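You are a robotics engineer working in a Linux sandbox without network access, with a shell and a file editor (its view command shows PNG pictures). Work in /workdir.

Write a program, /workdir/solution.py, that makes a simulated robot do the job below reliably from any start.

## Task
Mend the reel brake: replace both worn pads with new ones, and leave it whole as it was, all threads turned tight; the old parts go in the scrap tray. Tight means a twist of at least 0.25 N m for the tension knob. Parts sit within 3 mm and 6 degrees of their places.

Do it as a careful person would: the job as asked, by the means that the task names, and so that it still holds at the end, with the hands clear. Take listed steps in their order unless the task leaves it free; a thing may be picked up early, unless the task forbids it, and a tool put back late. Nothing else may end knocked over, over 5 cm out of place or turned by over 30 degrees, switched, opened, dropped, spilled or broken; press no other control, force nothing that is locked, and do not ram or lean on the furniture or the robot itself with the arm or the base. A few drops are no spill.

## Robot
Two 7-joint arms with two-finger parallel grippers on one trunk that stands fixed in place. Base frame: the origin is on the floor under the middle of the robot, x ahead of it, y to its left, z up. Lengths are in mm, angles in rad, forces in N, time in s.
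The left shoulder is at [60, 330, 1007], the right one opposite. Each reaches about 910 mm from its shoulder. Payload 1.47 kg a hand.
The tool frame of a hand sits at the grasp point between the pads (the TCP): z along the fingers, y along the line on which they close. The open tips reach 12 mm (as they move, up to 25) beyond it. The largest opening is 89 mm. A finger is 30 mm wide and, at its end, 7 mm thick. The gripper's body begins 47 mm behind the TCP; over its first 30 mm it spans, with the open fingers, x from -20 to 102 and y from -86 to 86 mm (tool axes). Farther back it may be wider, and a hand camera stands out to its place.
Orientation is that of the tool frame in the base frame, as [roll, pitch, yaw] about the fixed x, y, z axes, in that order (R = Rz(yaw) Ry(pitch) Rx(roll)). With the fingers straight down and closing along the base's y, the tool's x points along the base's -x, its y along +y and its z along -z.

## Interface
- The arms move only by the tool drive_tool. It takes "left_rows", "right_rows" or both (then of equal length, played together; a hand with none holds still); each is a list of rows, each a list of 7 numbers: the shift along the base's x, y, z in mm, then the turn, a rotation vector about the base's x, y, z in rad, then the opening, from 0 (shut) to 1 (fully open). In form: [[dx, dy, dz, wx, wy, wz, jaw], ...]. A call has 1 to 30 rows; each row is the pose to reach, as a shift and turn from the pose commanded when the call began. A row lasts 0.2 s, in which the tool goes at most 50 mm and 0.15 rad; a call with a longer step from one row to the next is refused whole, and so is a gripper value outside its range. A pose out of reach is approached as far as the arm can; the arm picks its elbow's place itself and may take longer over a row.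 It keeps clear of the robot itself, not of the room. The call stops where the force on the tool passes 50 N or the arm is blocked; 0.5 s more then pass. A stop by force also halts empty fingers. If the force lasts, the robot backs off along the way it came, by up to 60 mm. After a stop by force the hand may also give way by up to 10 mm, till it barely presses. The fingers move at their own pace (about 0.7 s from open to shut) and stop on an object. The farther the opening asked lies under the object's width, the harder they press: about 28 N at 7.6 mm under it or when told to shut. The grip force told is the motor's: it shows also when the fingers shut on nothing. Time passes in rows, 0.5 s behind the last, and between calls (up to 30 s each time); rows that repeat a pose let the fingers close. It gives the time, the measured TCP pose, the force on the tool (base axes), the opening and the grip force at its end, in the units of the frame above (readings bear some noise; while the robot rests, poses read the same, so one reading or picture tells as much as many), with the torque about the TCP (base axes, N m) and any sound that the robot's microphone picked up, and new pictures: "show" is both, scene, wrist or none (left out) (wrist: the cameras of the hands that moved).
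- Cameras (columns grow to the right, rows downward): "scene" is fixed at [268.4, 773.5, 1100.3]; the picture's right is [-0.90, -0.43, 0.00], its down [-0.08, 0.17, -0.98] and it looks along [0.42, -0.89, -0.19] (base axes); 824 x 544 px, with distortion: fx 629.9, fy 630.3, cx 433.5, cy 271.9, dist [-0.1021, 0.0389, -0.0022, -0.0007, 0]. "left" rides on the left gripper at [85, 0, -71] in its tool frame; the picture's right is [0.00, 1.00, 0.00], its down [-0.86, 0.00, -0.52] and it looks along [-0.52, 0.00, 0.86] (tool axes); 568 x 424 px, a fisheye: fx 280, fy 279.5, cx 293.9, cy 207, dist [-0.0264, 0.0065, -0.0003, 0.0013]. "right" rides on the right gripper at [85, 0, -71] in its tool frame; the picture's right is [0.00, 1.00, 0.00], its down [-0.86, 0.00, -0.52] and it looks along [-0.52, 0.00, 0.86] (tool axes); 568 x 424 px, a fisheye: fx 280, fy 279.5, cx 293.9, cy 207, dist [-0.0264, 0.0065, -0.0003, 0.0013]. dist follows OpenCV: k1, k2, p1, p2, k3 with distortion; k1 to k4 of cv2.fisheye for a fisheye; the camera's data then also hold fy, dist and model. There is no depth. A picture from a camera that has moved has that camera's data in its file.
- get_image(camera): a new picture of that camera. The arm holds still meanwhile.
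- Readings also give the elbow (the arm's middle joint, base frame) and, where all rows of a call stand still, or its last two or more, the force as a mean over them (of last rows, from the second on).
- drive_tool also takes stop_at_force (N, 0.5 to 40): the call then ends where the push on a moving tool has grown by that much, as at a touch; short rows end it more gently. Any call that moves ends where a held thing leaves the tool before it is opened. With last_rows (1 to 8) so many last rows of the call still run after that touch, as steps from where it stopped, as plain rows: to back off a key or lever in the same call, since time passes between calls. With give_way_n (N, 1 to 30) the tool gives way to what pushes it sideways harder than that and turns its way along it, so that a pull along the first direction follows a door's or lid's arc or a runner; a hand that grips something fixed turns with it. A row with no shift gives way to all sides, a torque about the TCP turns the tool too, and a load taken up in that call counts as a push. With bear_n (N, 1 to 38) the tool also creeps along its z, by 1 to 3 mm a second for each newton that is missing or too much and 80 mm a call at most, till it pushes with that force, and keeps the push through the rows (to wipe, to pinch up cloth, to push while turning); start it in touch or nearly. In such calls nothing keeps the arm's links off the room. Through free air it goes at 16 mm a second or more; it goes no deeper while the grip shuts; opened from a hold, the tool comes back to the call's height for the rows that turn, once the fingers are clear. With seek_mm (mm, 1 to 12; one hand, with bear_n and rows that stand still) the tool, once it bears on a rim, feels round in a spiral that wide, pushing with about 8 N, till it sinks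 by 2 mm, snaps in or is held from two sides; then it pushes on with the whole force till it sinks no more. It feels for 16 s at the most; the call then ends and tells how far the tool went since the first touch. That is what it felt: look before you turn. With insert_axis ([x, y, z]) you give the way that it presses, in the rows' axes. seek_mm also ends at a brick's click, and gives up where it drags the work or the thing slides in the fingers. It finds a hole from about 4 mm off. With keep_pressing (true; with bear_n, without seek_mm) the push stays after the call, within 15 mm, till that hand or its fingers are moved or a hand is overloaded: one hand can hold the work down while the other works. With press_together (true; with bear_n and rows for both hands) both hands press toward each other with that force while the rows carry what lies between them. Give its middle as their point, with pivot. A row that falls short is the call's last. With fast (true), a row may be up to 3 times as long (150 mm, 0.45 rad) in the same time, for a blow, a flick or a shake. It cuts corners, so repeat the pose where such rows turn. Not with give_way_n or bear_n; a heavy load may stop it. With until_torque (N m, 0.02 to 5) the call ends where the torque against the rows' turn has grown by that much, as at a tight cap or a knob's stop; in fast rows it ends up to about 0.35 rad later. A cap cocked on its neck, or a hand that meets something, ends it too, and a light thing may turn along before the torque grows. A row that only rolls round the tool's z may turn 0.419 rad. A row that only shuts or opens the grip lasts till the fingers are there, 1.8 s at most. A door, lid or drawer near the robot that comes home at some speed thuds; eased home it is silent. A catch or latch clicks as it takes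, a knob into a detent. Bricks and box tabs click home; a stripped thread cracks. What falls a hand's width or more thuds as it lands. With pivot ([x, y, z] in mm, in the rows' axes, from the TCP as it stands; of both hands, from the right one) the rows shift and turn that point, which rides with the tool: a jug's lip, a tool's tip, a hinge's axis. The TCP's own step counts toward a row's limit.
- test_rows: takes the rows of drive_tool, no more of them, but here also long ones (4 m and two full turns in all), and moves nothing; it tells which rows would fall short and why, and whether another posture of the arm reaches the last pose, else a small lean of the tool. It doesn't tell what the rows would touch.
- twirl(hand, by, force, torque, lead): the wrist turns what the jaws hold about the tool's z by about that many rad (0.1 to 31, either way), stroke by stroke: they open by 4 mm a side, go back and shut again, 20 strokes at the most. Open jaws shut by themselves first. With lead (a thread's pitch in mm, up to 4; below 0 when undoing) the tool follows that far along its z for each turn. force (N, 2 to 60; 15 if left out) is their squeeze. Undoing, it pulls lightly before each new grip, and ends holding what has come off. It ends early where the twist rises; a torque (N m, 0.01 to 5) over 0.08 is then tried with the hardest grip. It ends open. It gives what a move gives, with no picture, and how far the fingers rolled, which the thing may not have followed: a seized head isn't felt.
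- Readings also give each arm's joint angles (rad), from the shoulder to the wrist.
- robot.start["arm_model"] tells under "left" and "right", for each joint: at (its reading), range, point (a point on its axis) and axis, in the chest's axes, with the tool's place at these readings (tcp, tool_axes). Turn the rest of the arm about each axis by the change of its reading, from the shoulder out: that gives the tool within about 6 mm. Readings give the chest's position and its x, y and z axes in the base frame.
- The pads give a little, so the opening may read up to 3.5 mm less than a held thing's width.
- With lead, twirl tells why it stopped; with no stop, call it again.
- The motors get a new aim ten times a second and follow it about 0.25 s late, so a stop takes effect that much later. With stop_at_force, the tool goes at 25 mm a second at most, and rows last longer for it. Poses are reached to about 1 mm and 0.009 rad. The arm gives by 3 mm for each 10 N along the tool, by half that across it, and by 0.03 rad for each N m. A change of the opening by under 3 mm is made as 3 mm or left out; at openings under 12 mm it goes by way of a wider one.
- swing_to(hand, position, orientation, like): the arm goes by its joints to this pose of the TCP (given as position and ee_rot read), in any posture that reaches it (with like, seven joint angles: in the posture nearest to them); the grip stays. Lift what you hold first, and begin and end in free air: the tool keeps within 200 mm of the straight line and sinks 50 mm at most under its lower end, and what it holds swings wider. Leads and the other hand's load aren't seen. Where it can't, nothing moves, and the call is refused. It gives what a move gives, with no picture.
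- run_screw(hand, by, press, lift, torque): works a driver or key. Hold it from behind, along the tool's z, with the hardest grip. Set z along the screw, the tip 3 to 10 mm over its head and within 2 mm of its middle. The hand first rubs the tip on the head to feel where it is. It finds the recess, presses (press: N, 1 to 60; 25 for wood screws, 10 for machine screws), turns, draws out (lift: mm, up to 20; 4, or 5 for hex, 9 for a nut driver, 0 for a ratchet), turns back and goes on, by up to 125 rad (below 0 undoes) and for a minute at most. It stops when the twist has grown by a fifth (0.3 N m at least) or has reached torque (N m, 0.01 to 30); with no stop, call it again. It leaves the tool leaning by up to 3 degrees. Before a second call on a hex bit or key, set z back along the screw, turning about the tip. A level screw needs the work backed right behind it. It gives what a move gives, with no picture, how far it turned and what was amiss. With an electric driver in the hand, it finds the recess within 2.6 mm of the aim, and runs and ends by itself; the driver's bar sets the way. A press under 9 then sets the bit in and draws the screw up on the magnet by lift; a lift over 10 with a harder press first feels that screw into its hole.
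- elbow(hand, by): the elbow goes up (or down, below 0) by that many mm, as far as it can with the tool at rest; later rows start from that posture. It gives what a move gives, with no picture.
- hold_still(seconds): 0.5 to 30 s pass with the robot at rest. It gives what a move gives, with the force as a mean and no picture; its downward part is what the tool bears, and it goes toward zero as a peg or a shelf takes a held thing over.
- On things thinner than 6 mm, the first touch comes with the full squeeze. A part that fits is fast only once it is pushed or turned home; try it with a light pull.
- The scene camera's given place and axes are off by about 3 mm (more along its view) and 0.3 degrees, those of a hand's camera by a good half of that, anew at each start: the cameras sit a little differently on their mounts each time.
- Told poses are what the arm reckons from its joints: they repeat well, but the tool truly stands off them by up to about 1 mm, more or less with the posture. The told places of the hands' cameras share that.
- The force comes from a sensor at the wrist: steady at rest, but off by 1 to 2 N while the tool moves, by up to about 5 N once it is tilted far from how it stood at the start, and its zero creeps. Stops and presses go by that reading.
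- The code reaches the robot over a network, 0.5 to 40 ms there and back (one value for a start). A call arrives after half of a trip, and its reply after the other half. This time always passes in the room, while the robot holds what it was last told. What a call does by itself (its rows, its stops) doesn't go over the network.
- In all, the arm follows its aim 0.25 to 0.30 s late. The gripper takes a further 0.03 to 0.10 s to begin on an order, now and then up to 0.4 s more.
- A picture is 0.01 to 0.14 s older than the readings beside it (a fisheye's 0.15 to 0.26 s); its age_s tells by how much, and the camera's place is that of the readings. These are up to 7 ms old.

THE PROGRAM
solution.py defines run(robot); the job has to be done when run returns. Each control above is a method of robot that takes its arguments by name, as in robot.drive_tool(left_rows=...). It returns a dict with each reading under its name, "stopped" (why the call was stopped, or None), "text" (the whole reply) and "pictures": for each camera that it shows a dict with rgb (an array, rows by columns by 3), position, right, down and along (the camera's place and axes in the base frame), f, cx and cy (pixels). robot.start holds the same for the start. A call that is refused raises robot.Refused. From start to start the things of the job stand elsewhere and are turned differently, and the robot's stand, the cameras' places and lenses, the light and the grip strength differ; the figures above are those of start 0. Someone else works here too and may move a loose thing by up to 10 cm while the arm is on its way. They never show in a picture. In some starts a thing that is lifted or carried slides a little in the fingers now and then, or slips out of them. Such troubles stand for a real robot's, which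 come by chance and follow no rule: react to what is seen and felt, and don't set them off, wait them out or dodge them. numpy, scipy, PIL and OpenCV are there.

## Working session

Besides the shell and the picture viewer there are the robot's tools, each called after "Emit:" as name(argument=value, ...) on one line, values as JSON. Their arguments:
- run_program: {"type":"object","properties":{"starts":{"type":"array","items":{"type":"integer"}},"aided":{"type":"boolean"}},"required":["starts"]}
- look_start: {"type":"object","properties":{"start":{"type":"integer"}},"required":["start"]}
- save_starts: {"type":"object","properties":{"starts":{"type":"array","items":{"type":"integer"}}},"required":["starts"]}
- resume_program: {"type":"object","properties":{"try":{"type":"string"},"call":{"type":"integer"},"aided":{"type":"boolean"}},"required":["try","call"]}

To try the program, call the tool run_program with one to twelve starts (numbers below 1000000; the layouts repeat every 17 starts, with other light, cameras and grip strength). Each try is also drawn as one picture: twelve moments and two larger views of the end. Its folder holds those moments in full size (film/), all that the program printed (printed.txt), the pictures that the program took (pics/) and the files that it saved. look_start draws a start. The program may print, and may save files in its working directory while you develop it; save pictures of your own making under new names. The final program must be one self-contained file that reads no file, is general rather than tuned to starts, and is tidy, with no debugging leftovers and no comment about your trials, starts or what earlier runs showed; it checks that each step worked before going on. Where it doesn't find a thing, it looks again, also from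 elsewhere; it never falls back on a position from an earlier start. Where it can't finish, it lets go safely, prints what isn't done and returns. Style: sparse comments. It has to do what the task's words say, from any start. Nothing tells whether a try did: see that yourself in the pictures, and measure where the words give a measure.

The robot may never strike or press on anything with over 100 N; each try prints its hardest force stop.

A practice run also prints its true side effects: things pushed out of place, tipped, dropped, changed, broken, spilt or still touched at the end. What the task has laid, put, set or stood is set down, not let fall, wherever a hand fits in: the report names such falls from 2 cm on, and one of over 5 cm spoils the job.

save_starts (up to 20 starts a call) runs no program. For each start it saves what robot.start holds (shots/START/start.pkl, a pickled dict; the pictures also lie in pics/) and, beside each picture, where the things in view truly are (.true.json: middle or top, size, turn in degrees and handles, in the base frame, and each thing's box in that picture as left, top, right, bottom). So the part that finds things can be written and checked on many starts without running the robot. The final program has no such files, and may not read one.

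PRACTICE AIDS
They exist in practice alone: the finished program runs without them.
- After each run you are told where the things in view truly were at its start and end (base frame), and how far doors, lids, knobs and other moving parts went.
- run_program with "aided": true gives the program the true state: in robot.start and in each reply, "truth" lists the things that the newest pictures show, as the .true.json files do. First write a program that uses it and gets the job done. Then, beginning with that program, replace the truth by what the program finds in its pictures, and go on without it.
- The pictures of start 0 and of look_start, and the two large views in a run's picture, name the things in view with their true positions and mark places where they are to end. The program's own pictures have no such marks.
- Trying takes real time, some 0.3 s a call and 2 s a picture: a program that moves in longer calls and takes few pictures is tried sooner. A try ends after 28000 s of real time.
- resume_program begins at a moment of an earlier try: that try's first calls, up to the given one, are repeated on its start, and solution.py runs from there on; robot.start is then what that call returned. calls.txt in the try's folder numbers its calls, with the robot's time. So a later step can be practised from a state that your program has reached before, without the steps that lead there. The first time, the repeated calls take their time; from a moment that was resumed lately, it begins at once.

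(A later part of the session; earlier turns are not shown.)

```bash
cd /workdir; cat src/a_vision.py
```

```text
"""Mend the reel brake: strip the spindle, scrap the worn pads, rebuild with the new ones."""
from collections import namedtuple
from contextlib import suppress
from functools import cached_property
from itertools import islice, product

import cv2
import numpy as np
from scipy.spatial.transform import Rotation as Rot

Kind = namedtuple('Kind', 'name width height hole bevel colour')
Slab = namedtuple('Slab', 'half height taper bevel colour')
# The part's centre in the tool frame, the tilt that levels it, and whether it can go on the spindle so.
Grip = namedtuple('Grip', 'centre level exact')

KNOB = Kind('tension knob', 43.8, 22, 8.05, 3.7, 'red')
COLLAR = Kind('spring collar', 38, 9, 8.8, 1.3, 'steel')
SPRING = Kind('coil spring', 28, 32, 0, 2.5, 'yellow')
PLATE = Kind('pressure plate', 50, 10, 8.8, 1.3, 'yellow')
DISC = Kind('brake disc', 50, 14, 8.8, 1.3, 'steel')
WORN_PAD = Kind('worn pad', 56, 6, 8.8, 0.4, 'dark')
NEW_PAD = Kind('new pad', 56, 6, 8.8, 0.4, 'cork')
STACK = (WORN_PAD, DISC, WORN_PAD, PLATE, SPRING, COLLAR, KNOB)
BASE = Slab((59.65, 59.65, 0), 11.9, 0, 2.3, 'blue')
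TRAY = Slab((85, 60, 0), 30, 6, 1, 'warm')

BENCH = 740.0
TRAY_FLOOR, REST_TOP, FLANGE, SPINDLE_TOP = BENCH + 4, BENCH + 12, BENCH + 58, BENCH + 157.6
KNOB_HOME = FLANGE + sum(kind.height for kind in STACK) - KNOB.height / 2
THREAD, PITCH = 10.5, 1.75
LOBE = np.pi / 3
HUB, BORE = 12.7, 6.2
STROKE = 4 * LOBE
TIGHT = 0.45
TILT = 0.63  # leaning by this much, the gripper's body passes the spindle
TILT_LIMITS = -1.0, 0.65
SKEWS = np.radians([50, 65, 80, 35, 95, 110, 125, 25])  # the hand's heading against the arm's, best first
ALL_SKEWS = np.r_[SKEWS, np.radians(np.arange(140, 340, 12))]
STANCES = [(np.radians(skew), tilt) for skew, tilt in
           ((50, TILT), (60, 0), (180, 0), (300, 0), (90, TILT), (25, TILT))]
FULL_OPENING, SPARE = 89, 16
GOOD_FIT = 0.4
ATTEMPTS = 14

# Ranges of log(red / green), log(blue / green) and log(green), taken against the bench.
COLOURS = {
    'bench': ((-0.3, -0.2, -0.9), (0.12, 0.14, 0.5)),
    'blue': ((-9, 0.45, -9), (0.2, 9, 9)),
    'red': ((0.9, -0.4, -9), (9, 0.6, 9)),
    'yellow': ((0.25, -9, -1.2), (0.9, -0.55, 9)),
    'warm': ((0.3, -9, -0.8), (0.95, 0.05, 9)),
    'cork': ((0.35, -0.75, -0.6), (0.9, 0, 9)),
    'steel': ((0.14, 0.05, -0.6), (0.48, 0.45, 0.75)),
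    'dark': ([(0.2, -0.42, -9), (-0.15, -9, -9)], [(0.75, 0.4, 0.15), (0.75, 0.4, -1.1)]),
}
ALIKE = [{'red'}, {'steel', 'dark'}, {'yellow', 'cork', 'warm'}]

UP = np.array([0.0, 0.0, 1.0])
CELL = 2
GRID = np.moveaxis(np.mgrid[200:1100:CELL, -700:800:CELL], 0, -1).astype(float)


class Mishap(Exception):
    """A step went wrong and may be tried again."""


# ---------------------------------------------------------------- geometry

def unit(vectors):
    return vectors / (np.linalg.norm(vectors, axis=-1, keepdims=True) + 1e-12)


def apart(a, b):
    return np.linalg.norm(a[..., :2] - b[..., :2], axis=-1)


def nearest(angle, wanted, period):
    return angle + period * np.round((wanted - angle) / period)


def heading(angle):
    return np.stack([np.cos(angle), np.sin(angle), 0 * angle], -1)


def attitude(yaw_tilt):
    """The tool's turn: fingers down, then swung forward by the tilt along the yaw's heading."""
    return Rot.from_euler('ZY', np.multiply(yaw_tilt, [1, -1])) * Rot.from_rotvec([0, np.pi, 0])


def part_turn(pose):
    """A part's pose is its centre, its lean about x and y, and its spin."""
    return Rot.from_rotvec([*pose[3:5], 0]) * Rot.from_rotvec(UP * pose[5])


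def on_bench(points, place):
    return Rot.from_rotvec(UP * place[2]).apply(points) + [*place[:2], BENCH]


def box(low, high):
    return np.array(list(product(*np.linspace(low, high, 7).T)))


def drum(radius, low, high):
    rim = heading(np.arange(24) * np.pi / 12)
    return np.concatenate([r * rim + z * UP for r, z in product((radius, radius / 2), (low, high))])


def finger_tip(opening):
    return np.sqrt(54.7 ** 2 - (opening / 2 - 9.4) ** 2) - 30


def fingers(opening):
    y, z = opening / 2, finger_tip(opening)
    links = (box((-15, y, z - 18), (15, y + 7.5, z)), box((-15, y, z - 48), (15, y + 13, z - 18)),
             box((-20, y - 10, -60), (20, y + 42, z - 48)))
    return [link * [1, side, 1] for link in links for side in (1, -1)]


def hand(opening):
    camera, palm = box((20, -25, -105), (102, 25, -47)), box((-20, -60, -77), (40, 60, -47))
    return np.concatenate([*fingers(opening), camera, palm, drum(65, -190, -77), drum(120, -310, -190)])


def cells(points):
    index = np.rint((points[..., :2] - GRID[0, 0]) / CELL).astype(int)
    return np.clip(index, 0, np.subtract(GRID.shape[:2], 1))


def stamp(image, solid, value):
    cv2.fillConvexPoly(image, cv2.convexHull(np.int32(cells(solid)[:, ::-1])), float(value))


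def disc(radius):
    return cv2.getStructuringElement(cv2.MORPH_ELLIPSE, (2 * round(radius / CELL) + 1,) * 2)


def clearance(relief, pose, points):
    placed = attitude(pose[3:]).apply(points) + pose[:3]
    return np.min(placed[:, 2] - relief[tuple(cells(placed).T)])


def spaced(poses, step, turn):
    """The line through tool poses (x, y, z, yaw, tilt) in short steps, without its first point."""
    line = []
    for a, b in zip(poses[:-1], poses[1:]):
        count = max(np.linalg.norm((b - a)[:3]) / step, np.linalg.norm((b - a)[3:]) / turn, 1)
        line.extend(np.linspace(a, b, int(np.ceil(count)) + 1)[1:])
    return np.array(line)


# ---------------------------------------------------------------- seeing

class View:
    """A hand camera's picture; `clear` marks the pixels that nothing known covers."""

    def __init__(self, picture, mount):
        self.picture = picture
        self.remount(mount)
        red, green, blue = cv2.split(cv2.GaussianBlur(np.float32(picture['rgb']), (0, 0), 0.7))
        self.contrast = cv2.merge([(red + green + blue) / 3, 1.5 * (red - green), blue - green])
        tint = np.log(cv2.merge([(red + 8) / (green + 8), (blue + 8) / (green + 8), green + 8]))
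        bench = (tint[..., :2] < -0.1).all(-1) & (green > np.maximum(red * 1.1, 40))
        self.tint = tint - (np.median(tint[bench], axis=0) if bench.any() else 0)
        self.clear = np.zeros(red.shape, np.uint8)
        cv2.circle(self.clear, (int(picture['cx']), int(picture['cy'])), int(picture['f']), 1, -1)
        self.clear[:4] = self.clear[345:] = 0

    def remount(self, mount):
        """Correct the camera's told place by a shift (mm) and a turn (mrad) in its own axes."""
        axes = np.array([self.picture[name] for name in ('right', 'down', 'along')])
        self.eye = self.picture['position'] + mount[:3] @ axes
        self.axes = Rot.from_rotvec(mount[3:] / 1000).as_matrix() @ axes

    def project(self, points):
        lens, rays = self.picture, (points - self.eye) @ self.axes.T
        radius = np.hypot(rays[..., 0], rays[..., 1]) + 1e-9
        angle = np.arctan2(radius, rays[..., 2])
        scale = angle * np.polyval([*lens['dist'][::-1], 1], angle ** 2) / radius
        return rays[..., :2] * scale[..., None] * [lens['f'], lens['fy']] + [lens['cx'], lens['cy']]

    def hide(self, solids):
        for solid in solids:
            hull = cv2.convexHull(np.int32(self.project(solid).clip(-2000, 2000).round()))
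            cv2.fillConvexPoly(self.clear, hull, 0)
            cv2.polylines(self.clear, [hull], True, 0, 5)
        return self

    def shows(self, colour, points):
        """For a 2-D array of points: 1 where the colour shows, -1 where another does, 0 if hidden."""
        low, high = COLOURS[colour]
        tint = self.tint[:, :, None]
        inside = np.float32(((tint > low) & (tint < high)).all(-1).any(-1))
        return sample((2 * inside - 1) * self.clear, self.project(points))

    def normals(self, points, tangents):
        return unit((self.project(points + 0.1 * tangents) - self.project(points))[:, ::-1] * [1, -1])

    @cached_property
    def texture(self):
        x, y = (cv2.Sobel(self.contrast, -1, *order) / 8 for order in ((1, 0), (0, 1)))
        products = cv2.merge([(a * b).sum(-1) for a, b in ((x, x), (2 * x, y), (y, y))])
        return cv2.GaussianBlur(products, (0, 0), 1.5) * self.clear[..., None]

    def support(self, outline, shifts):
        """How well edges run along the outline, for each shift of it."""
        points, tangents, shown = outline
        x, y = self.normals(points[shown], tangents[shown]).T
        texture = sample(self.texture, self.project(points[shown] + shifts[:, None]))
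        across = (texture * np.c_[x * x, x * y, y * y]).sum(-1)
        return np.mean(np.maximum(2 * across - texture[..., 0] - texture[..., 2], 0) / (across + 12), 1)

    def edges(self, points, tangents, reach):
        """The strongest edge across each outline point: its pixel, normal, weight and visibility."""
        pixels, normals = self.project(points), self.normals(points, tangents)
        steps = np.arange(-reach - 1, reach + 1.1, 0.5)
        profile = sample(self.contrast, pixels[:, None] + steps[:, None] * normals[:, None])
        slope = np.linalg.norm(profile[:, 2:] - profile[:, :-2], axis=-1)
        best = np.argmax((slope * np.exp(-0.5 * (steps[1:-1] / reach) ** 2))[:, 1:-1], 1) + 1
        before, peak, after = (slope[np.arange(len(best)), best + i] for i in (-1, 0, 1))
        bend = np.minimum(before - 2 * peak + after, -1e-3)
        shift = steps[best + 1] + 0.25 * np.clip((before - after) / bend, -2, 2)
        weight = np.minimum(1, peak / 12) * (peak > np.maximum(0.98 * np.maximum(before, after), 4))
        return pixels + shift[:, None] * normals, normals, weight, sample(self.clear, pixels[None])[0] > 0


def sample(image, pixels):
    return cv2.remap(image, np.float32(pixels), None, cv2.INTER_LINEAR)


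def plans(views, colour, height):
    level = np.dstack([GRID, np.full(GRID.shape[:2], height)])
    return np.array([view.shows(colour, level) for view in views])


def plan(views, colour, height, unseen=0):
    """A map of the plane at this height, from 1 where all views show the colour to -1 where none does."""
    layers = plans(views, colour, height)
    return np.where(layers.any(0), layers.sum(0) / np.maximum(abs(layers).sum(0), 1), np.float32(unseen))


def match(evidence, radius, half=(0, 0), yaw=0.0):
    """How well a disc or rounded rectangle stands out from its surroundings, at each cell; 1 at best."""
    margin = (min(half) + radius) / 2 + 2
    size = int((np.hypot(*half) + radius + margin) / CELL)
    x, y = np.mgrid[-size:size + 1, -size:size + 1] * CELL
    along, across = x * np.cos(yaw) + y * np.sin(yaw), y * np.cos(yaw) - x * np.sin(yaw)
    outside = np.hypot(np.maximum(abs(along) - half[0], 0), np.maximum(abs(across) - half[1], 0)) - radius
    body, band = outside < 0, (outside > 2) & (outside < margin)
    kernel = np.float32(body / body.sum() - band / band.sum()) / 2
    return cv2.filter2D(evidence, -1, kernel, borderType=cv2.BORDER_CONSTANT)


def peaks(score, least, spacing):
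    score = score.copy()
    while score.max() > least:
        place = GRID[np.unravel_index(score.argmax(), score.shape)]
        yield place
        score[apart(GRID, place) < spacing] = least


def grazed(core, along, out, side, radius, eye):
    """The line that shows on a rounded edge between a wall and a top or bottom, and which of these face the eye."""
    ray = eye - core
    wall, cap = (out * ray).sum(1) > 0, side * ray[:, 2] > 0
    normal = unit(np.cross(along, ray))
    normal *= np.sign((normal * (out + side * UP)).sum(1))[:, None]
    return core + radius * np.where((wall & cap)[:, None], out, normal), wall, cap


def slab_outline(slab, place, eye):
    turn = Rot.from_rotvec(UP * place[2])
    eye = turn.inv().apply(eye - [*place[:2], BENCH])
    out = heading(np.repeat(np.arange(4), 17) * np.pi / 2)
    along = np.cross(UP, out)
    core = (out + along * np.tile(np.linspace(-0.83, 0.83, 17), 4)[:, None]) * slab.half - out * slab.bevel
    facing = unit(out * slab.height - UP * slab.taper)
    lines = []
    for edge, side in ((core + slab.bevel * UP - slab.taper * out, -1), (core + (slab.height - slab.bevel) * UP, 1)):
        points, wall, cap = grazed(edge, along, facing, side, slab.bevel, eye)
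        lines.append((on_bench(points, place), turn.apply(along), wall ^ cap))
    return joined(lines)


def part_outline(kind, pose, eye):
    turn = part_turn(pose)
    eye = turn.inv().apply(eye - pose[:3])
    angles = np.arange(72) * np.pi / 36
    radius, ends = np.full(72, kind.width / 2), [kind.height / 2, -kind.height / 2]
    if kind is KNOB:
        off = (angles + LOBE / 2) % LOBE - LOBE / 2
        lobes = 20.8 * np.cos(off) + np.sqrt(np.maximum(4.2 ** 2 - (20.8 * np.sin(off)) ** 2, 0))
        radius, ends[1] = np.maximum(radius, lobes), -3.8
    rim, spokes = (radius - kind.bevel)[:, None] * heading(angles), heading(angles[::3])
    along = unit(np.roll(rim, -1, 0) - np.roll(rim, 1, 0))
    ring = kind not in (KNOB, SPRING)
    lines = []
    for z, side in zip(ends, (1, -1)):
        lift = UP * (z - side * kind.bevel)
        points, wall, cap = grazed(rim + lift, along, np.cross(along, UP), side, kind.bevel, eye)
        lines.append((points, along, wall | cap if ring else wall ^ cap))
        if ring:
            core = (kind.hole + kind.bevel) * spokes + lift
            points, _, cap = grazed(core, np.cross(UP, spokes), -spokes, side, kind.bevel, eye)
            lines.append((points, np.cross(UP, spokes), cap))
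    if kind is KNOB:
        for radius, z in ((kind.hole, 10.6), (BORE, -10.8), (HUB, -10.5)):
            lines.append((radius * spokes + z * UP, np.cross(UP, spokes), np.full(24, eye[2] / z > 1)))
    else:
        heights = np.arange(ends[1] + 1.5, ends[0] - 1)[:, None] * UP
        distance = np.hypot(*eye[:2])
        for side in (1, -1):
            angle = np.arctan2(eye[1], eye[0]) + side * np.arccos(min(1, kind.width / 2 / distance))
            lines.append((kind.width / 2 * heading(angle) + heights, 0 * heights + UP,
                          np.full(len(heights), distance > kind.width)))
    points, tangents, shown = joined(lines)
    return turn.apply(points) + pose[:3], turn.apply(tangents), shown


def joined(lines):
    return [np.concatenate(column) for column in zip(*lines)]


def fit(views, outline, guess, doubt, reaches):
    """Lay outline(state, view) on the views' edges; gives the state and the share of it that fits."""
    state, doubt = np.array(guess, float), np.array(doubt, float)
    for reach in reaches:
        found, total = [], 0
        for view in views:
            points, tangents, shown = outline(state, view)
            pixels, normals, weight, clear = view.edges(points, tangents, reach)
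            use = shown & clear
            found.append((view, use, pixels[use], normals[use], weight[use]))
            total += max(use.sum(), shown.sum() / 2)

        def misfit(trial):
            return np.concatenate([((view.project(outline(trial, view)[0][use]) - pixels) * normals).sum(1)
                                   for view, use, pixels, normals, _ in found])

        weight, error = np.concatenate([edge[-1] for edge in found]), misfit(state)
        slopes = np.array([(misfit(state + nudge) - error) * 1e4 for nudge in np.diag(doubt / 1e4)])
        step = np.zeros(len(state))
        for _ in range(5):
            pull = slopes * weight / (reach ** 2 / 4 + 4 * (error + step @ slopes) ** 2)
            step = -np.linalg.solve(pull @ slopes.T + np.eye(len(state)), pull @ error + (state - guess) / doubt)
        state = state + step * doubt
    return state, np.sum(weight * (abs(error + step @ slopes) < 1.4)) / total


def fit_part(views, kind, guess, doubt, reaches=(10, 6, 3, 2, 2)):
    spins = (0, LOBE / 3, -LOBE / 3) if kind is KNOB else (0,)
    fits = [fit(views, lambda pose, view: part_outline(kind, pose, view.eye), guess + np.eye(6)[5] * spin,
                [*doubt, 0.2 if kind is KNOB else 1e-3], reaches) for spin in spins]
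    return max(fits, key=lambda result: result[1])


def find_slab(views, slab, bonus=0.0):
    """The place (x, y, yaw) of the base or the tray, or None."""
    evidence = np.minimum(*(plan(views, slab.colour, BENCH + z) for z in (-slab.taper, slab.height)))
    yaws = np.radians(np.arange(-90, 90, 6))
    scores = [match(evidence, 4, np.subtract(slab.half[:2], 4), yaw) + bonus for yaw in yaws]
    best = np.argmax([score.max() for score in scores])
    for place in peaks(scores[best], 0.5, 0):
        return fit(views, lambda state, view: slab_outline(slab, state, view.eye),
                   [*place, yaws[best]], [6, 6, 0.06], (6, 4, 3, 2))[0]
    return None


def find_brake(views):
    return find_slab(views, BASE, 0.3 * match(plan(views, KNOB.colour, KNOB_HOME + 6), KNOB.width / 2) - 0.1)


def likeness(views, kind, height):
    """A map of how well a part with its centre at this height would fit the colours seen."""
    return np.minimum(*(match(plan(views, kind.colour, height + end * kind.height, -1), kind.width / 2)
                        for end in (-0.5, 0.5)))


def leads(view, kind):
    """A map of where the part may be, lying flat or showing only a patch of its colour."""
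    patches = cv2.blur(plan([view], kind.colour, BENCH + 8), (7, 7))
    return np.maximum(likeness([view], kind, BENCH + 4 + kind.height / 2), 0.35 * patches)


def find_pads(views):
    height = REST_TOP + NEW_PAD.height / 2
    places = peaks(likeness(views, NEW_PAD, height), 0.45, NEW_PAD.width)
    return [np.r_[place, height] for place in islice(places, 2)]


def share(views, kind, pose, colour):
    """How much of a part at this pose shows the colour."""
    ring = part_turn(pose).apply(0.4 * kind.width * heading(np.arange(36) * np.pi / 18))[None] + pose[:3]
    shown = np.array([view.shows(colour, ring) for view in views])
    return np.sum(shown > 0) / max(np.count_nonzero(shown), 1)


def rough_poses(views, kind, near):
    """The best poses of a sweep over lean and place."""
    leans = [0, 0.25, 0.5, 0.75, 1.0, 1.3, np.pi / 2] + [2.0, 2.7, np.pi] * (kind is KNOB)
    shifts, found = np.mgrid[-33:34:3, -33:34:3, :1].reshape(3, -1).T, []
    for lean, floor in [*product(leans, [BENCH]), *product(leans[:3], [BENCH + 6]), (0, REST_TOP), (0, REST_TOP + 6)]:
        height = floor + (kind.width * np.sin(lean) + kind.height * abs(np.cos(lean))) / 2
        for angle in np.linspace(0, 2 * np.pi, 1 + int(24 * abs(np.sin(lean))), endpoint=False):
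            pose = np.r_[near, height, lean * heading(angle)]
            score = sum(view.support(part_outline(kind, pose, view.eye), shifts) for view in views)
            pose[:3] += shifts[score.argmax()]
            found.append((score.max(), pose))
    return [pose for _, pose in sorted(found, key=lambda result: -result[0])[:12]]


def find_pose(views, kind, near):
    """The pose of a part that may lie any way up near this place, or None."""
    fits = [fit_part(views, kind, pose, [3, 3, 3, 0.15, 0.15], (6, 4, 3, 2, 2))
            for pose in rough_poses(views, kind, near)]
    pose, quality = max(fits, key=lambda result: result[1])
    least = (0.72, 0.58, 0.49)[len(views) - 1] + share(views, kind, pose, BASE.colour) / 2
    if quality < least or share(views, kind, pose, kind.colour) < 0.35:
        return None
    lean = np.hypot(*pose[3:5])
    if np.sin(lean) < 0.09:
        pose[3:5] = unit(pose[3:5]) * nearest(0, lean, np.pi)
        heights = np.array([BENCH, TRAY_FLOOR, REST_TOP]) + kind.height / 2
        if pose[2] < heights[-1] + 3:
            pose[2] = heights[abs(heights - pose[2]).argmin()]
    return pose


def map_bench(views, known):
    """Maps of the distance from the bench's edge and of the height of what stands at its back."""
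    free = np.uint8((plans(views, 'bench', BENCH) > 0).any(0))
    for solid in known:
        stamp(free, solid, 1)
    free = cv2.morphologyEx(cv2.morphologyEx(free, cv2.MORPH_CLOSE, disc(6)), cv2.MORPH_OPEN, disc(10))
    _, labels, sizes, _ = cv2.connectedComponentsWithStats(free)
    top = np.zeros_like(free)
    stamp(top, GRID[labels == 1 + sizes[1:, cv2.CC_STAT_AREA].argmax()], 1)
    taken = cv2.morphologyEx(top & (1 - free), cv2.MORPH_OPEN, disc(30))
    return distances(top), np.float32(BENCH + np.minimum(3 * CELL * taken.cumsum(0), 280))


def distances(mask):
    return CELL * cv2.distanceTransform(np.uint8(mask), cv2.DIST_L2, 5)


def calibrate(views, base):
    """The camera's mounting error, the base's place and the fit's quality, from views round the whole brake."""
    def outline(state, view):
        view.remount(state[:6])
        shift = state[10:].reshape(-1, 3)[views.index(view)]
        points, tangents, shown = slab_outline(BASE, state[6:9], view.eye)
        rays = unit((view.eye - points)[:, :2])
        toward = state[6:8] - points[:, :2]
        behind = ((toward * rays).sum(1) > 0) & (abs((toward[:, ::-1] * rays) @ [1, -1]) < 34)
        knob = part_outline(KNOB, np.r_[state[6:8], KNOB_HOME, 0, 0, state[9]], view.eye)
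        points, tangents, shown = joined([(points, tangents, shown & ~behind), knob])
        return points + shift, tangents, shown

    knob, _ = fit_part(views, KNOB, np.r_[base[:2], KNOB_HOME, 0, 0, 0], [5, 5, 2, 1e-3, 1e-3])
    guess = np.r_[np.zeros(6), knob[:2], base[2], knob[5], np.zeros(3 * len(views))]
    doubt = np.r_[[1.5] * 3, [2] * 3, 10, 10, 0.05, 0.1, [0.3] * 3 * len(views)]
    state, quality = fit(views, outline, guess, doubt, (8, 5, 3, 2, 2))
    return state[:6], state[6:9], quality
```

```bash
cd /workdir; sed -n 1,400p src/b_job.py
```

```text
# ---------------------------------------------------------------- parts and grips

class Part:
    """`place` is spindle, near spindle (maybe on it), hand, bench, tray, loose (anywhere else) or lost."""

    def __init__(self, kind, centre, place):
        self.kind, self.pose, self.place = kind, np.r_[centre, 0, 0, 0], place
        self.misses = 0

    def level(self):
        return not self.pose[3:5].any()

    def shape(self):
        return drum(self.kind.width / 2 + 3 * (self.kind is KNOB), -self.kind.height / 2, self.kind.height / 2)

    def solid(self):
        return part_turn(self.pose).apply(self.shape()) + self.pose[:3]


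def make_grip(kind, tilt, bite, ahead=2, lean=0.0, exact=False):
    """The grip with the fingers' lowest corner `bite` under the part's centre and `ahead` short of it."""
    side = np.sign(tilt)
    centre = [15 * side, 0, finger_tip(kind.width)] + attitude([0, tilt]).inv().apply([ahead * side, 0, bite])
    return Grip(centre, tilt + lean, exact)


def spindle_grip(kind, raised):
    overhang = raised and kind in (WORN_PAD, NEW_PAD)
    return make_grip(kind, 0 if kind is KNOB else TILT, kind.height / 2 + (1.6 if overhang else -1.9), exact=True)


def tool_pose(centre, grip, yaw, tilt):
    return np.r_[centre[:3] - attitude([yaw, tilt]).apply(grip.centre), yaw, tilt]


def rescue_grips(part, arm):
    """Ways to take a part that leans, is overturned or is hemmed in, graded by how gently it can be set down."""
    kind, axis = part.kind, part_turn(part.pose).apply(UP)
    lean, toward = np.hypot(*part.pose[3:5]), np.arctan2(axis[1], axis[0])
    if np.sin(lean) < 0.01:
        sides = [(arm.grip_yaw(part, skew), -lean) for skew in ALL_SKEWS]
        deepest = kind.height / 2 - 1.9
    else:
        leans = [np.arccos(axis[2]) - flip for flip in ([0] if kind is KNOB else [0, np.pi])]
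        middle = arm.skewed(part.pose, np.pi)
        sides = [(nearest(toward + np.pi * (way < 0), middle, 2 * np.pi), way * angle)
                 for way, angle in product((1, -1), leans)]
        deepest = min(part.pose[2] - BENCH - 1.9, 13)
    closed, grades = hand(kind.width), [[], [], [], []]
    bites = [deepest, *(bite for bite in (8, 4, 2) if bite < deepest)]
    for bite, tilt, ahead, (yaw, lean) in product(bites, (0, 0.3, -0.3, TILT, -TILT, -0.98), (10, 2, -5), sides):
        grip = make_grip(kind, tilt, bite, ahead, lean)
        cover = bite - max(ahead * np.tan(abs(tilt)), -ahead / np.tan(abs(tilt) + 1e-9) * (tilt != 0))
        final = np.clip(grip.level, *TILT_LIMITS)
        askew = abs(grip.level - final)
        fall = -attitude([0, final]).apply(closed - grip.centre)[:, 2].min() - kind.height / 2
        # An overturned knob is laid on its side first.
        if cover > -0.5 and fall < 15 and askew < (1.55 if kind is KNOB else 0.4):
            grades[np.digitize(fall + 15 * askew, (2, 8, 16))].append((tool_pose(part.pose, grip, yaw, tilt), grip))
    return grades


# ---------------------------------------------------------------- one arm

class Arm:
    """`pose` is the wanted (x, y, z, yaw, tilt), its yaw unwrapped; `aim` is what the robot has as commanded."""

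    def __init__(self, robot, side):
        self.robot, self.side = robot, side
        self.sign = 1 if side == 'left' else -1
        self.shoulder = np.array([60.0, 330.0 * self.sign, 1007.0])
        self.home = np.array([505.0, 25.0 + 345.0 * self.sign, 1040.0])
        self.mount, self.spindle = np.zeros(6), None
        self.jaw, self.load, self.grip = FULL_OPENING, None, None
        self.read(robot.start)
        forward = self.turn.apply([-1, 0, 0])
        wound = self.skewed(self.position, np.pi - robot.start[side + '_joint angles'][6])
        self.pose = np.r_[self.position, nearest(np.arctan2(forward[1], forward[0]), wound, 2 * np.pi), 0]
        self.aim = self.position, self.turn
        self.views = [self.view(robot.start)]

    def read(self, reply):
        self.position = np.array(reply[self.side + '_position'])
        self.turn = Rot.from_euler('xyz', reply[self.side + '_ee_rot'])
        self.twist = reply[self.side + '_moment'][2]
        self.opening = reply[self.side + '_opening']
        self.joints, self.elbow = np.array(reply[self.side + '_joint angles']), reply[self.side + '_elbow']

    def skewed(self, point, skew):
        x, y = point[:2] - self.shoulder[:2]
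        return np.arctan2(y, x) - self.sign * skew

    def grip_yaw(self, part, skew):
        if part.kind is not KNOB:
            return self.skewed(part.pose, skew)
        x, y, _ = part_turn(part.pose).apply([1, 0, 0])
        return nearest(np.arctan2(y, x), self.skewed(part.pose, skew + LOBE / 2), LOBE)

    def carried(self):
        if not self.load:
            return []
        return [attitude([0, self.grip.level]).inv().apply(self.load.shape()) + self.grip.centre]

    def body(self, opening=None):
        return np.concatenate([hand(opening or self.opening), *self.carried()])

    def holds(self):
        return -3.6 < self.opening - self.load.kind.width < (8 if self.load.kind is KNOB else 1.6)

    def view(self, reply):
        solids = [self.turn.apply(solid) + self.position for solid in fingers(self.opening) + self.carried()]
        return View(reply['pictures'][self.side], self.mount).hide(solids)

    def look(self):
        self.rest()
        return self.view(self.robot.get_image(camera=self.side))

    def rows(self, poses):
        turns = (attitude(poses[:, 3:]) * self.aim[1].inv()).as_rotvec()
        for before, turn in zip(turns, turns[1:]):
            if np.linalg.norm(turn - before) > np.pi:
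                turn -= 2 * np.pi * unit(turn)
        rows = np.c_[poses[:, :3] - self.aim[0], turns, np.full(len(poses), self.jaw / FULL_OPENING)]
        return {self.side + '_rows': rows.tolist()}

    def reaches(self, path):
        picks = np.unique(np.linspace(0, len(path) - 1, 24).astype(int))
        return 'short' not in self.robot.test_rows(**self.rows(path[picks]))['text']

    def play(self, poses, **limits):
        """Drive through the poses; True if one of the limits ended the move."""
        reply = self.robot.drive_tool(**self.rows(poses), **limits)
        self.read(reply)
        stopped = reply['stopped'] or ''
        if stopped:
            line = spaced([self.pose, *poses], 0.1, 0.004)
            turned = (attitude(line[:, 3:]) * self.turn.inv()).magnitude()
            poses = line[[np.argmin(np.hypot(np.linalg.norm(line[:, :3] - self.position, axis=1), 60 * turned))]]
        self.pose = poses[-1].copy()
        self.aim = self.pose[:3].copy(), attitude(self.pose[3:])
        if 'measured' in stopped:
            self.aim = self.position, self.turn
        if 'blocked' in stopped:
            self.tuck()
        if self.load and not self.holds():
            raise Mishap('it slipped out of the fingers')
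        if stopped and 'asked' not in stopped:
            raise Mishap(stopped)
        return bool(stopped)

    def follow(self, path, turn=0.13, **limits):
        poses = spaced([self.pose, *path], 30 if self.load else 45, turn)
        turned = np.abs(poses[-1, 3:] - self.pose[3:]).sum()
        calls = max(len(poses) / 30, turned / 2.2 if turn < 0.15 else 0)
        return any(self.play(rows, **limits) for rows in np.array_split(poses, int(np.ceil(calls))))

    def shift(self, z=0.0, yaw=0.0, **options):
        return self.follow([self.pose + [0, 0, z, yaw, 0]], **options)

    def rest(self):
        self.read(self.robot.hold_still(seconds=0.5))

    def settle(self):
        if np.linalg.norm(self.position - self.pose[:3]) > 2:
            self.rest()
        if np.linalg.norm(self.position - self.pose[:3]) > 0.8:
            self.aim = self.position, self.turn
            self.shift()
        if np.linalg.norm(self.position - self.pose[:3]) > 5:
            raise Mishap('the hand does not get there')

    def tuck(self):
        """Swing the right elbow back from the wall, with the tool at rest."""
        if self.side == 'right' and abs(self.joints[2]) > 0.15 and self.elbow[1] < self.shoulder[1] + 30:
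            like = self.joints + 1.3 * self.joints[2] * np.array([1, 0, -1, 0, 0, 0, 0])
            with suppress(self.robot.Refused):
                self.read(self.robot.swing_to(hand=self.side, position=self.aim[0].tolist(), like=like.tolist(),
                                              orientation=self.aim[1].as_euler('xyz').tolist()))

    def open(self, width):
        self.load, self.jaw = None, min(width, FULL_OPENING)
        self.shift()

    def shut(self, part, grip):
        self.jaw = 0
        self.shift()
        self.load, self.grip, part.place = part, grip, 'hand'
        if not self.holds():
            self.load, part.place = None, 'lost'
            raise Mishap('the fingers did not shut on it')


# ---------------------------------------------------------------- the job

class Job:
    def __init__(self, robot):
        self.robot = robot
        self.left, self.right = self.arms = Arm(robot, 'left'), Arm(robot, 'right')
        self.arm = self.left
        self.parts, self.fixtures, self.tray = [], [], None
        self.inland, self.backdrop = None, np.full(GRID.shape[:2], BENCH, np.float32)
        self.wall, self.attempt = -np.inf, 0
        self.to_do = ['find the brake, the new pads and the tray']

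    # What stands where

    def others(self, part):
        return [other for other in self.parts if other is not part and other.place not in ('hand', 'lost')]

    def column(self):
        shapes = drum(24, BENCH, FLANGE), drum(8, FLANGE, SPINDLE_TOP)
        return [shape + [*self.arm.spindle, 0] for shape in shapes]

    def tray_solids(self):
        x, y, _ = TRAY.half
        walls = box((x - 7, -y, 0), (x, y, TRAY.height)), box((-x, y - 7, 0), (x, y, TRAY.height))
        floor = box((-x, -y, 0), (x, y, TRAY_FLOOR - BENCH))
        return [on_bench(solid * [side, side, 1], self.tray) for solid in (floor, *walls) for side in (1, -1)]

    def solids(self, skip=None):
        if not self.parts:
            return []
        return self.fixtures + self.column() + self.tray_solids() + [part.solid() for part in self.others(skip)]

    def relief(self, margin, skip=None):
        """The height of everything on the bench, widened by the margin."""
        heights = np.full_like(self.backdrop, BENCH)
        for solid in sorted(self.solids(skip), key=lambda solid: solid[:, 2].max()):
            stamp(heights, solid, solid[:, 2].max())
        return cv2.dilate(np.maximum(heights, self.backdrop), disc(margin))

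    def seat(self, part):
        """Where the part's centre lies once it is dropped over the spindle."""
        under = sum(other.kind.height for other in self.parts if other.place == 'spindle' and other is not part)
        return np.r_[self.arm.spindle, FLANGE + under + part.kind.height / 2 + THREAD * (part.kind is KNOB)]

    def over_tray(self, part, margin):
        offset = Rot.from_rotvec(-UP * self.tray[2]).apply([*(part.pose[:2] - self.tray[:2]), 0])
        return (abs(offset) < np.subtract(TRAY.half, margin))[:2].all()

    def place_of(self, part):
        if self.over_tray(part, 24) and part.pose[2] < BENCH + TRAY.height - 8:
            return 'tray'
        standing = part.level() and part.pose[2] < TRAY_FLOOR + part.kind.height / 2 + 1
        return 'bench' if standing and apart(part.pose, self.arm.spindle) > 90 else 'loose'

    # Getting about

    def route(self, goal):
        """A path from straight over the hand to straight over the goal, no higher than it has to be."""
        start, body = self.arm.pose, self.arm.body()
        corners = [start, goal]
        if abs(goal[3] - start[3]) > 1.6:
            corners[1:1] = [np.r_[(start + share * (goal - start))[:3], end[3], 0]
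                            for share, end in ((0.25, start), (0.75, goal))]
        path = np.r_[[start], spaced(corners, 20, 0.125)]
        ceiling = np.maximum(self.relief(24), BENCH + 30) + (20 if self.arm.load else 12)
        need = np.array([max(pose[2] - clearance(ceiling, pose, body), min(start[2], goal[2])) for pose in path])
        need[[0, -1]] = np.maximum(need[[0, -1]], [start[2], goal[2]])
        steps = np.diff(path[:, [0, 1, 3, 4]], axis=0, prepend=path[:1, [0, 1, 3, 4]]) * [1, 1, 60, 60]
        along = np.linalg.norm(steps, axis=1).cumsum()
        path[:, 2] = (need - 1.5 * abs(along[:, None] - along)).max(1)
        path[-1, 2] = need[-1]
        return path

    def rise(self):
        """Lift the hand clear; False if something holds it back."""
        return not all(self.arm.follow(self.route(self.arm.pose)[:1], stop_at_force=14) for _ in range(3))

    def travel(self, goal):
        path = self.route(goal)
        if path[0, 2] > self.arm.pose[2] + 1:
            self.arm.follow(path[:1])
        for leg in np.array_split(path[1:], 1 + len(path) // (30 if self.arm is self.left else 9)):
            self.arm.tuck()
            self.arm.follow(leg)

    def in_reach(self, goal):
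        path, body = np.r_[self.route(goal), [goal]], self.arm.body()
        rightmost = min(attitude(pose[3:]).apply(body)[:, 1].min() + pose[1] for pose in path[len(path) // 2:])
        return rightmost > self.wall and self.arm.reaches(path)

    def choose(self, options):
        """The first (pose, grip) that the arm can get to, or None."""
        return next((option for option in islice(options, 30) if self.in_reach(option[0])), None)

    def roomy(self, options, body, part):
        """The options in which the body touches nothing but the part, those with most room first."""
        options = list(options)
        for margin in (12, 6, 2):
            relief = self.relief(margin, part)
            clear = [clearance(relief, pose, body) > -0.5 for pose, _ in options]
            yield from (option for option, free in zip(options, clear) if free)
            options = [option for option, free in zip(options, clear) if not free]

    def skews(self):
        return np.roll(SKEWS, -(self.attempt // 2))

    def go_home(self, skew=1.0):
        self.travel(np.r_[self.arm.home, self.arm.skewed(self.arm.home, skew), 0.15])

    def use(self, arm):
        if arm is not self.arm:
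            self.go_home()
            self.arm = arm

    def arms_for(self, part, point):
        usual = self.right if part.kind is WORN_PAD else self.left
        if part.kind is KNOB:
            usual = min(self.arms, key=lambda arm: apart(arm.shoulder, arm.spindle))
        return sorted(self.arms, key=lambda arm: apart(arm.shoulder, point) - 180 * (arm is usual))

    def circle(self, point, count):
        """Views of what lies under the point, from different sides."""
        views = []
        for skew, tilt in STANCES:
            yaw = self.arm.skewed(point, skew)
            pose = np.r_[point - 100 * tilt * heading(yaw), yaw, tilt]
            if len(views) < count and self.in_reach(pose):
                self.travel(pose)
                views.append(self.arm.look())
        return views

    # Finding things

    def survey(self):
        for arm in self.arms:
            arm.shift()
            arm.shift(yaw=arm.skewed(arm.home, 1.0) - arm.pose[3], turn=0.4)
        for skew in (1.0, 2.0, 3.0):
            for self.arm in self.arms:
                self.go_home(skew)
                self.arm.views.append(self.arm.look())
            views = self.left.views + self.right.views
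            base, self.tray, pads = find_brake(views), find_slab(views, TRAY), find_pads(views)
            if base is not None and self.tray is not None and len(pads) == 2:
                break
        else:
            raise Mishap('not all of them are to be seen')
        self.lay_out(base, pads)
        for arm in sorted(self.arms, key=lambda arm: -apart(arm.shoulder, base)):
            self.use(arm)
            for _ in range(2):
                views = self.circle(np.r_[base[:2], SPINDLE_TOP + 38], 4)
                arm.mount, base, quality = calibrate(views, base)
                if quality > 0.55:
                    break
            else:
                raise Mishap('the brake could not be measured')
            arm.spindle = base[:2]
            arm.views += views
            for view in arm.views:
                view.remount(arm.mount)
        self.lay_out(base, pads)
        tray = find_slab(self.right.views, TRAY)
        self.tray = self.tray if tray is None else tray

    def lay_out(self, base, pads):
        for arm in self.arms:
            arm.spindle = base[:2] if arm.spindle is None else arm.spindle
        tops = FLANGE + np.cumsum([kind.height for kind in STACK])
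        self.parts = [Part(kind, [*base[:2], top - kind.height / 2], 'spindle') for kind, top in zip(STACK, tops)]
        self.parts += [Part(NEW_PAD, pad, 'loose') for pad in pads]
        rest = np.concatenate([drum(24, BENCH, REST_TOP) + [*pad[:2], 0] for pad in pads])
        bolts = [drum(7, 0, BASE.height + 5) + [x, y, 0] for x, y in product((-47, 47), repeat=2)]
        plate = box(np.negative(BASE.half), np.add(BASE.half, UP * BASE.height))
        self.fixtures = [rest] + [on_bench(solid, base) for solid in (plate, *bolts)]
        self.inland, self.backdrop = map_bench(self.left.views + self.right.views, self.solids())
        self.wall = GRID[self.inland > 0][:, 1].min() + 15  # a wall runs along the bench's right end

    def find_tray(self):
        self.use(self.right)
        views = []
        for skew in (1.0, 2.0, 3.0):
            self.go_home(skew)
            views.append(self.arm.look().hide(self.column()))
            tray = find_slab(views, TRAY)
            if tray is not None:
                self.tray = tray
                return
        raise Mishap('the tray is not to be seen')

    def cover(self, part):
        """What could be mistaken for the part."""
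        alike = next(group for group in ALIKE if part.kind.colour in group)
        others = [other.solid() for other in self.others(part) if other.kind.colour in alike]
        return self.column() + others + (self.tray_solids() if TRAY.colour in alike else [])

    def confirm(self, part):
        """Look for the part, standing level, at or near its place; gives how far off it is."""
        view, doubt = self.arm.look(), [5, 5, 0.3, 1e-3, 1e-3]
        pose, quality = fit_part([view], part.kind, part.pose, doubt)
        if quality < 0.6:
            score = likeness([view.hide(self.cover(part))], part.kind, part.pose[2])
            for place in islice(peaks(score * (apart(GRID, part.pose) < 130), 0.2, 0), 1):
                other = fit_part([view], part.kind, np.r_[place, part.pose[2:]], doubt)
                pose, quality = max((pose, quality), other, key=lambda result: result[1])
        if quality < GOOD_FIT + 0.13 * (part.kind is KNOB):
```

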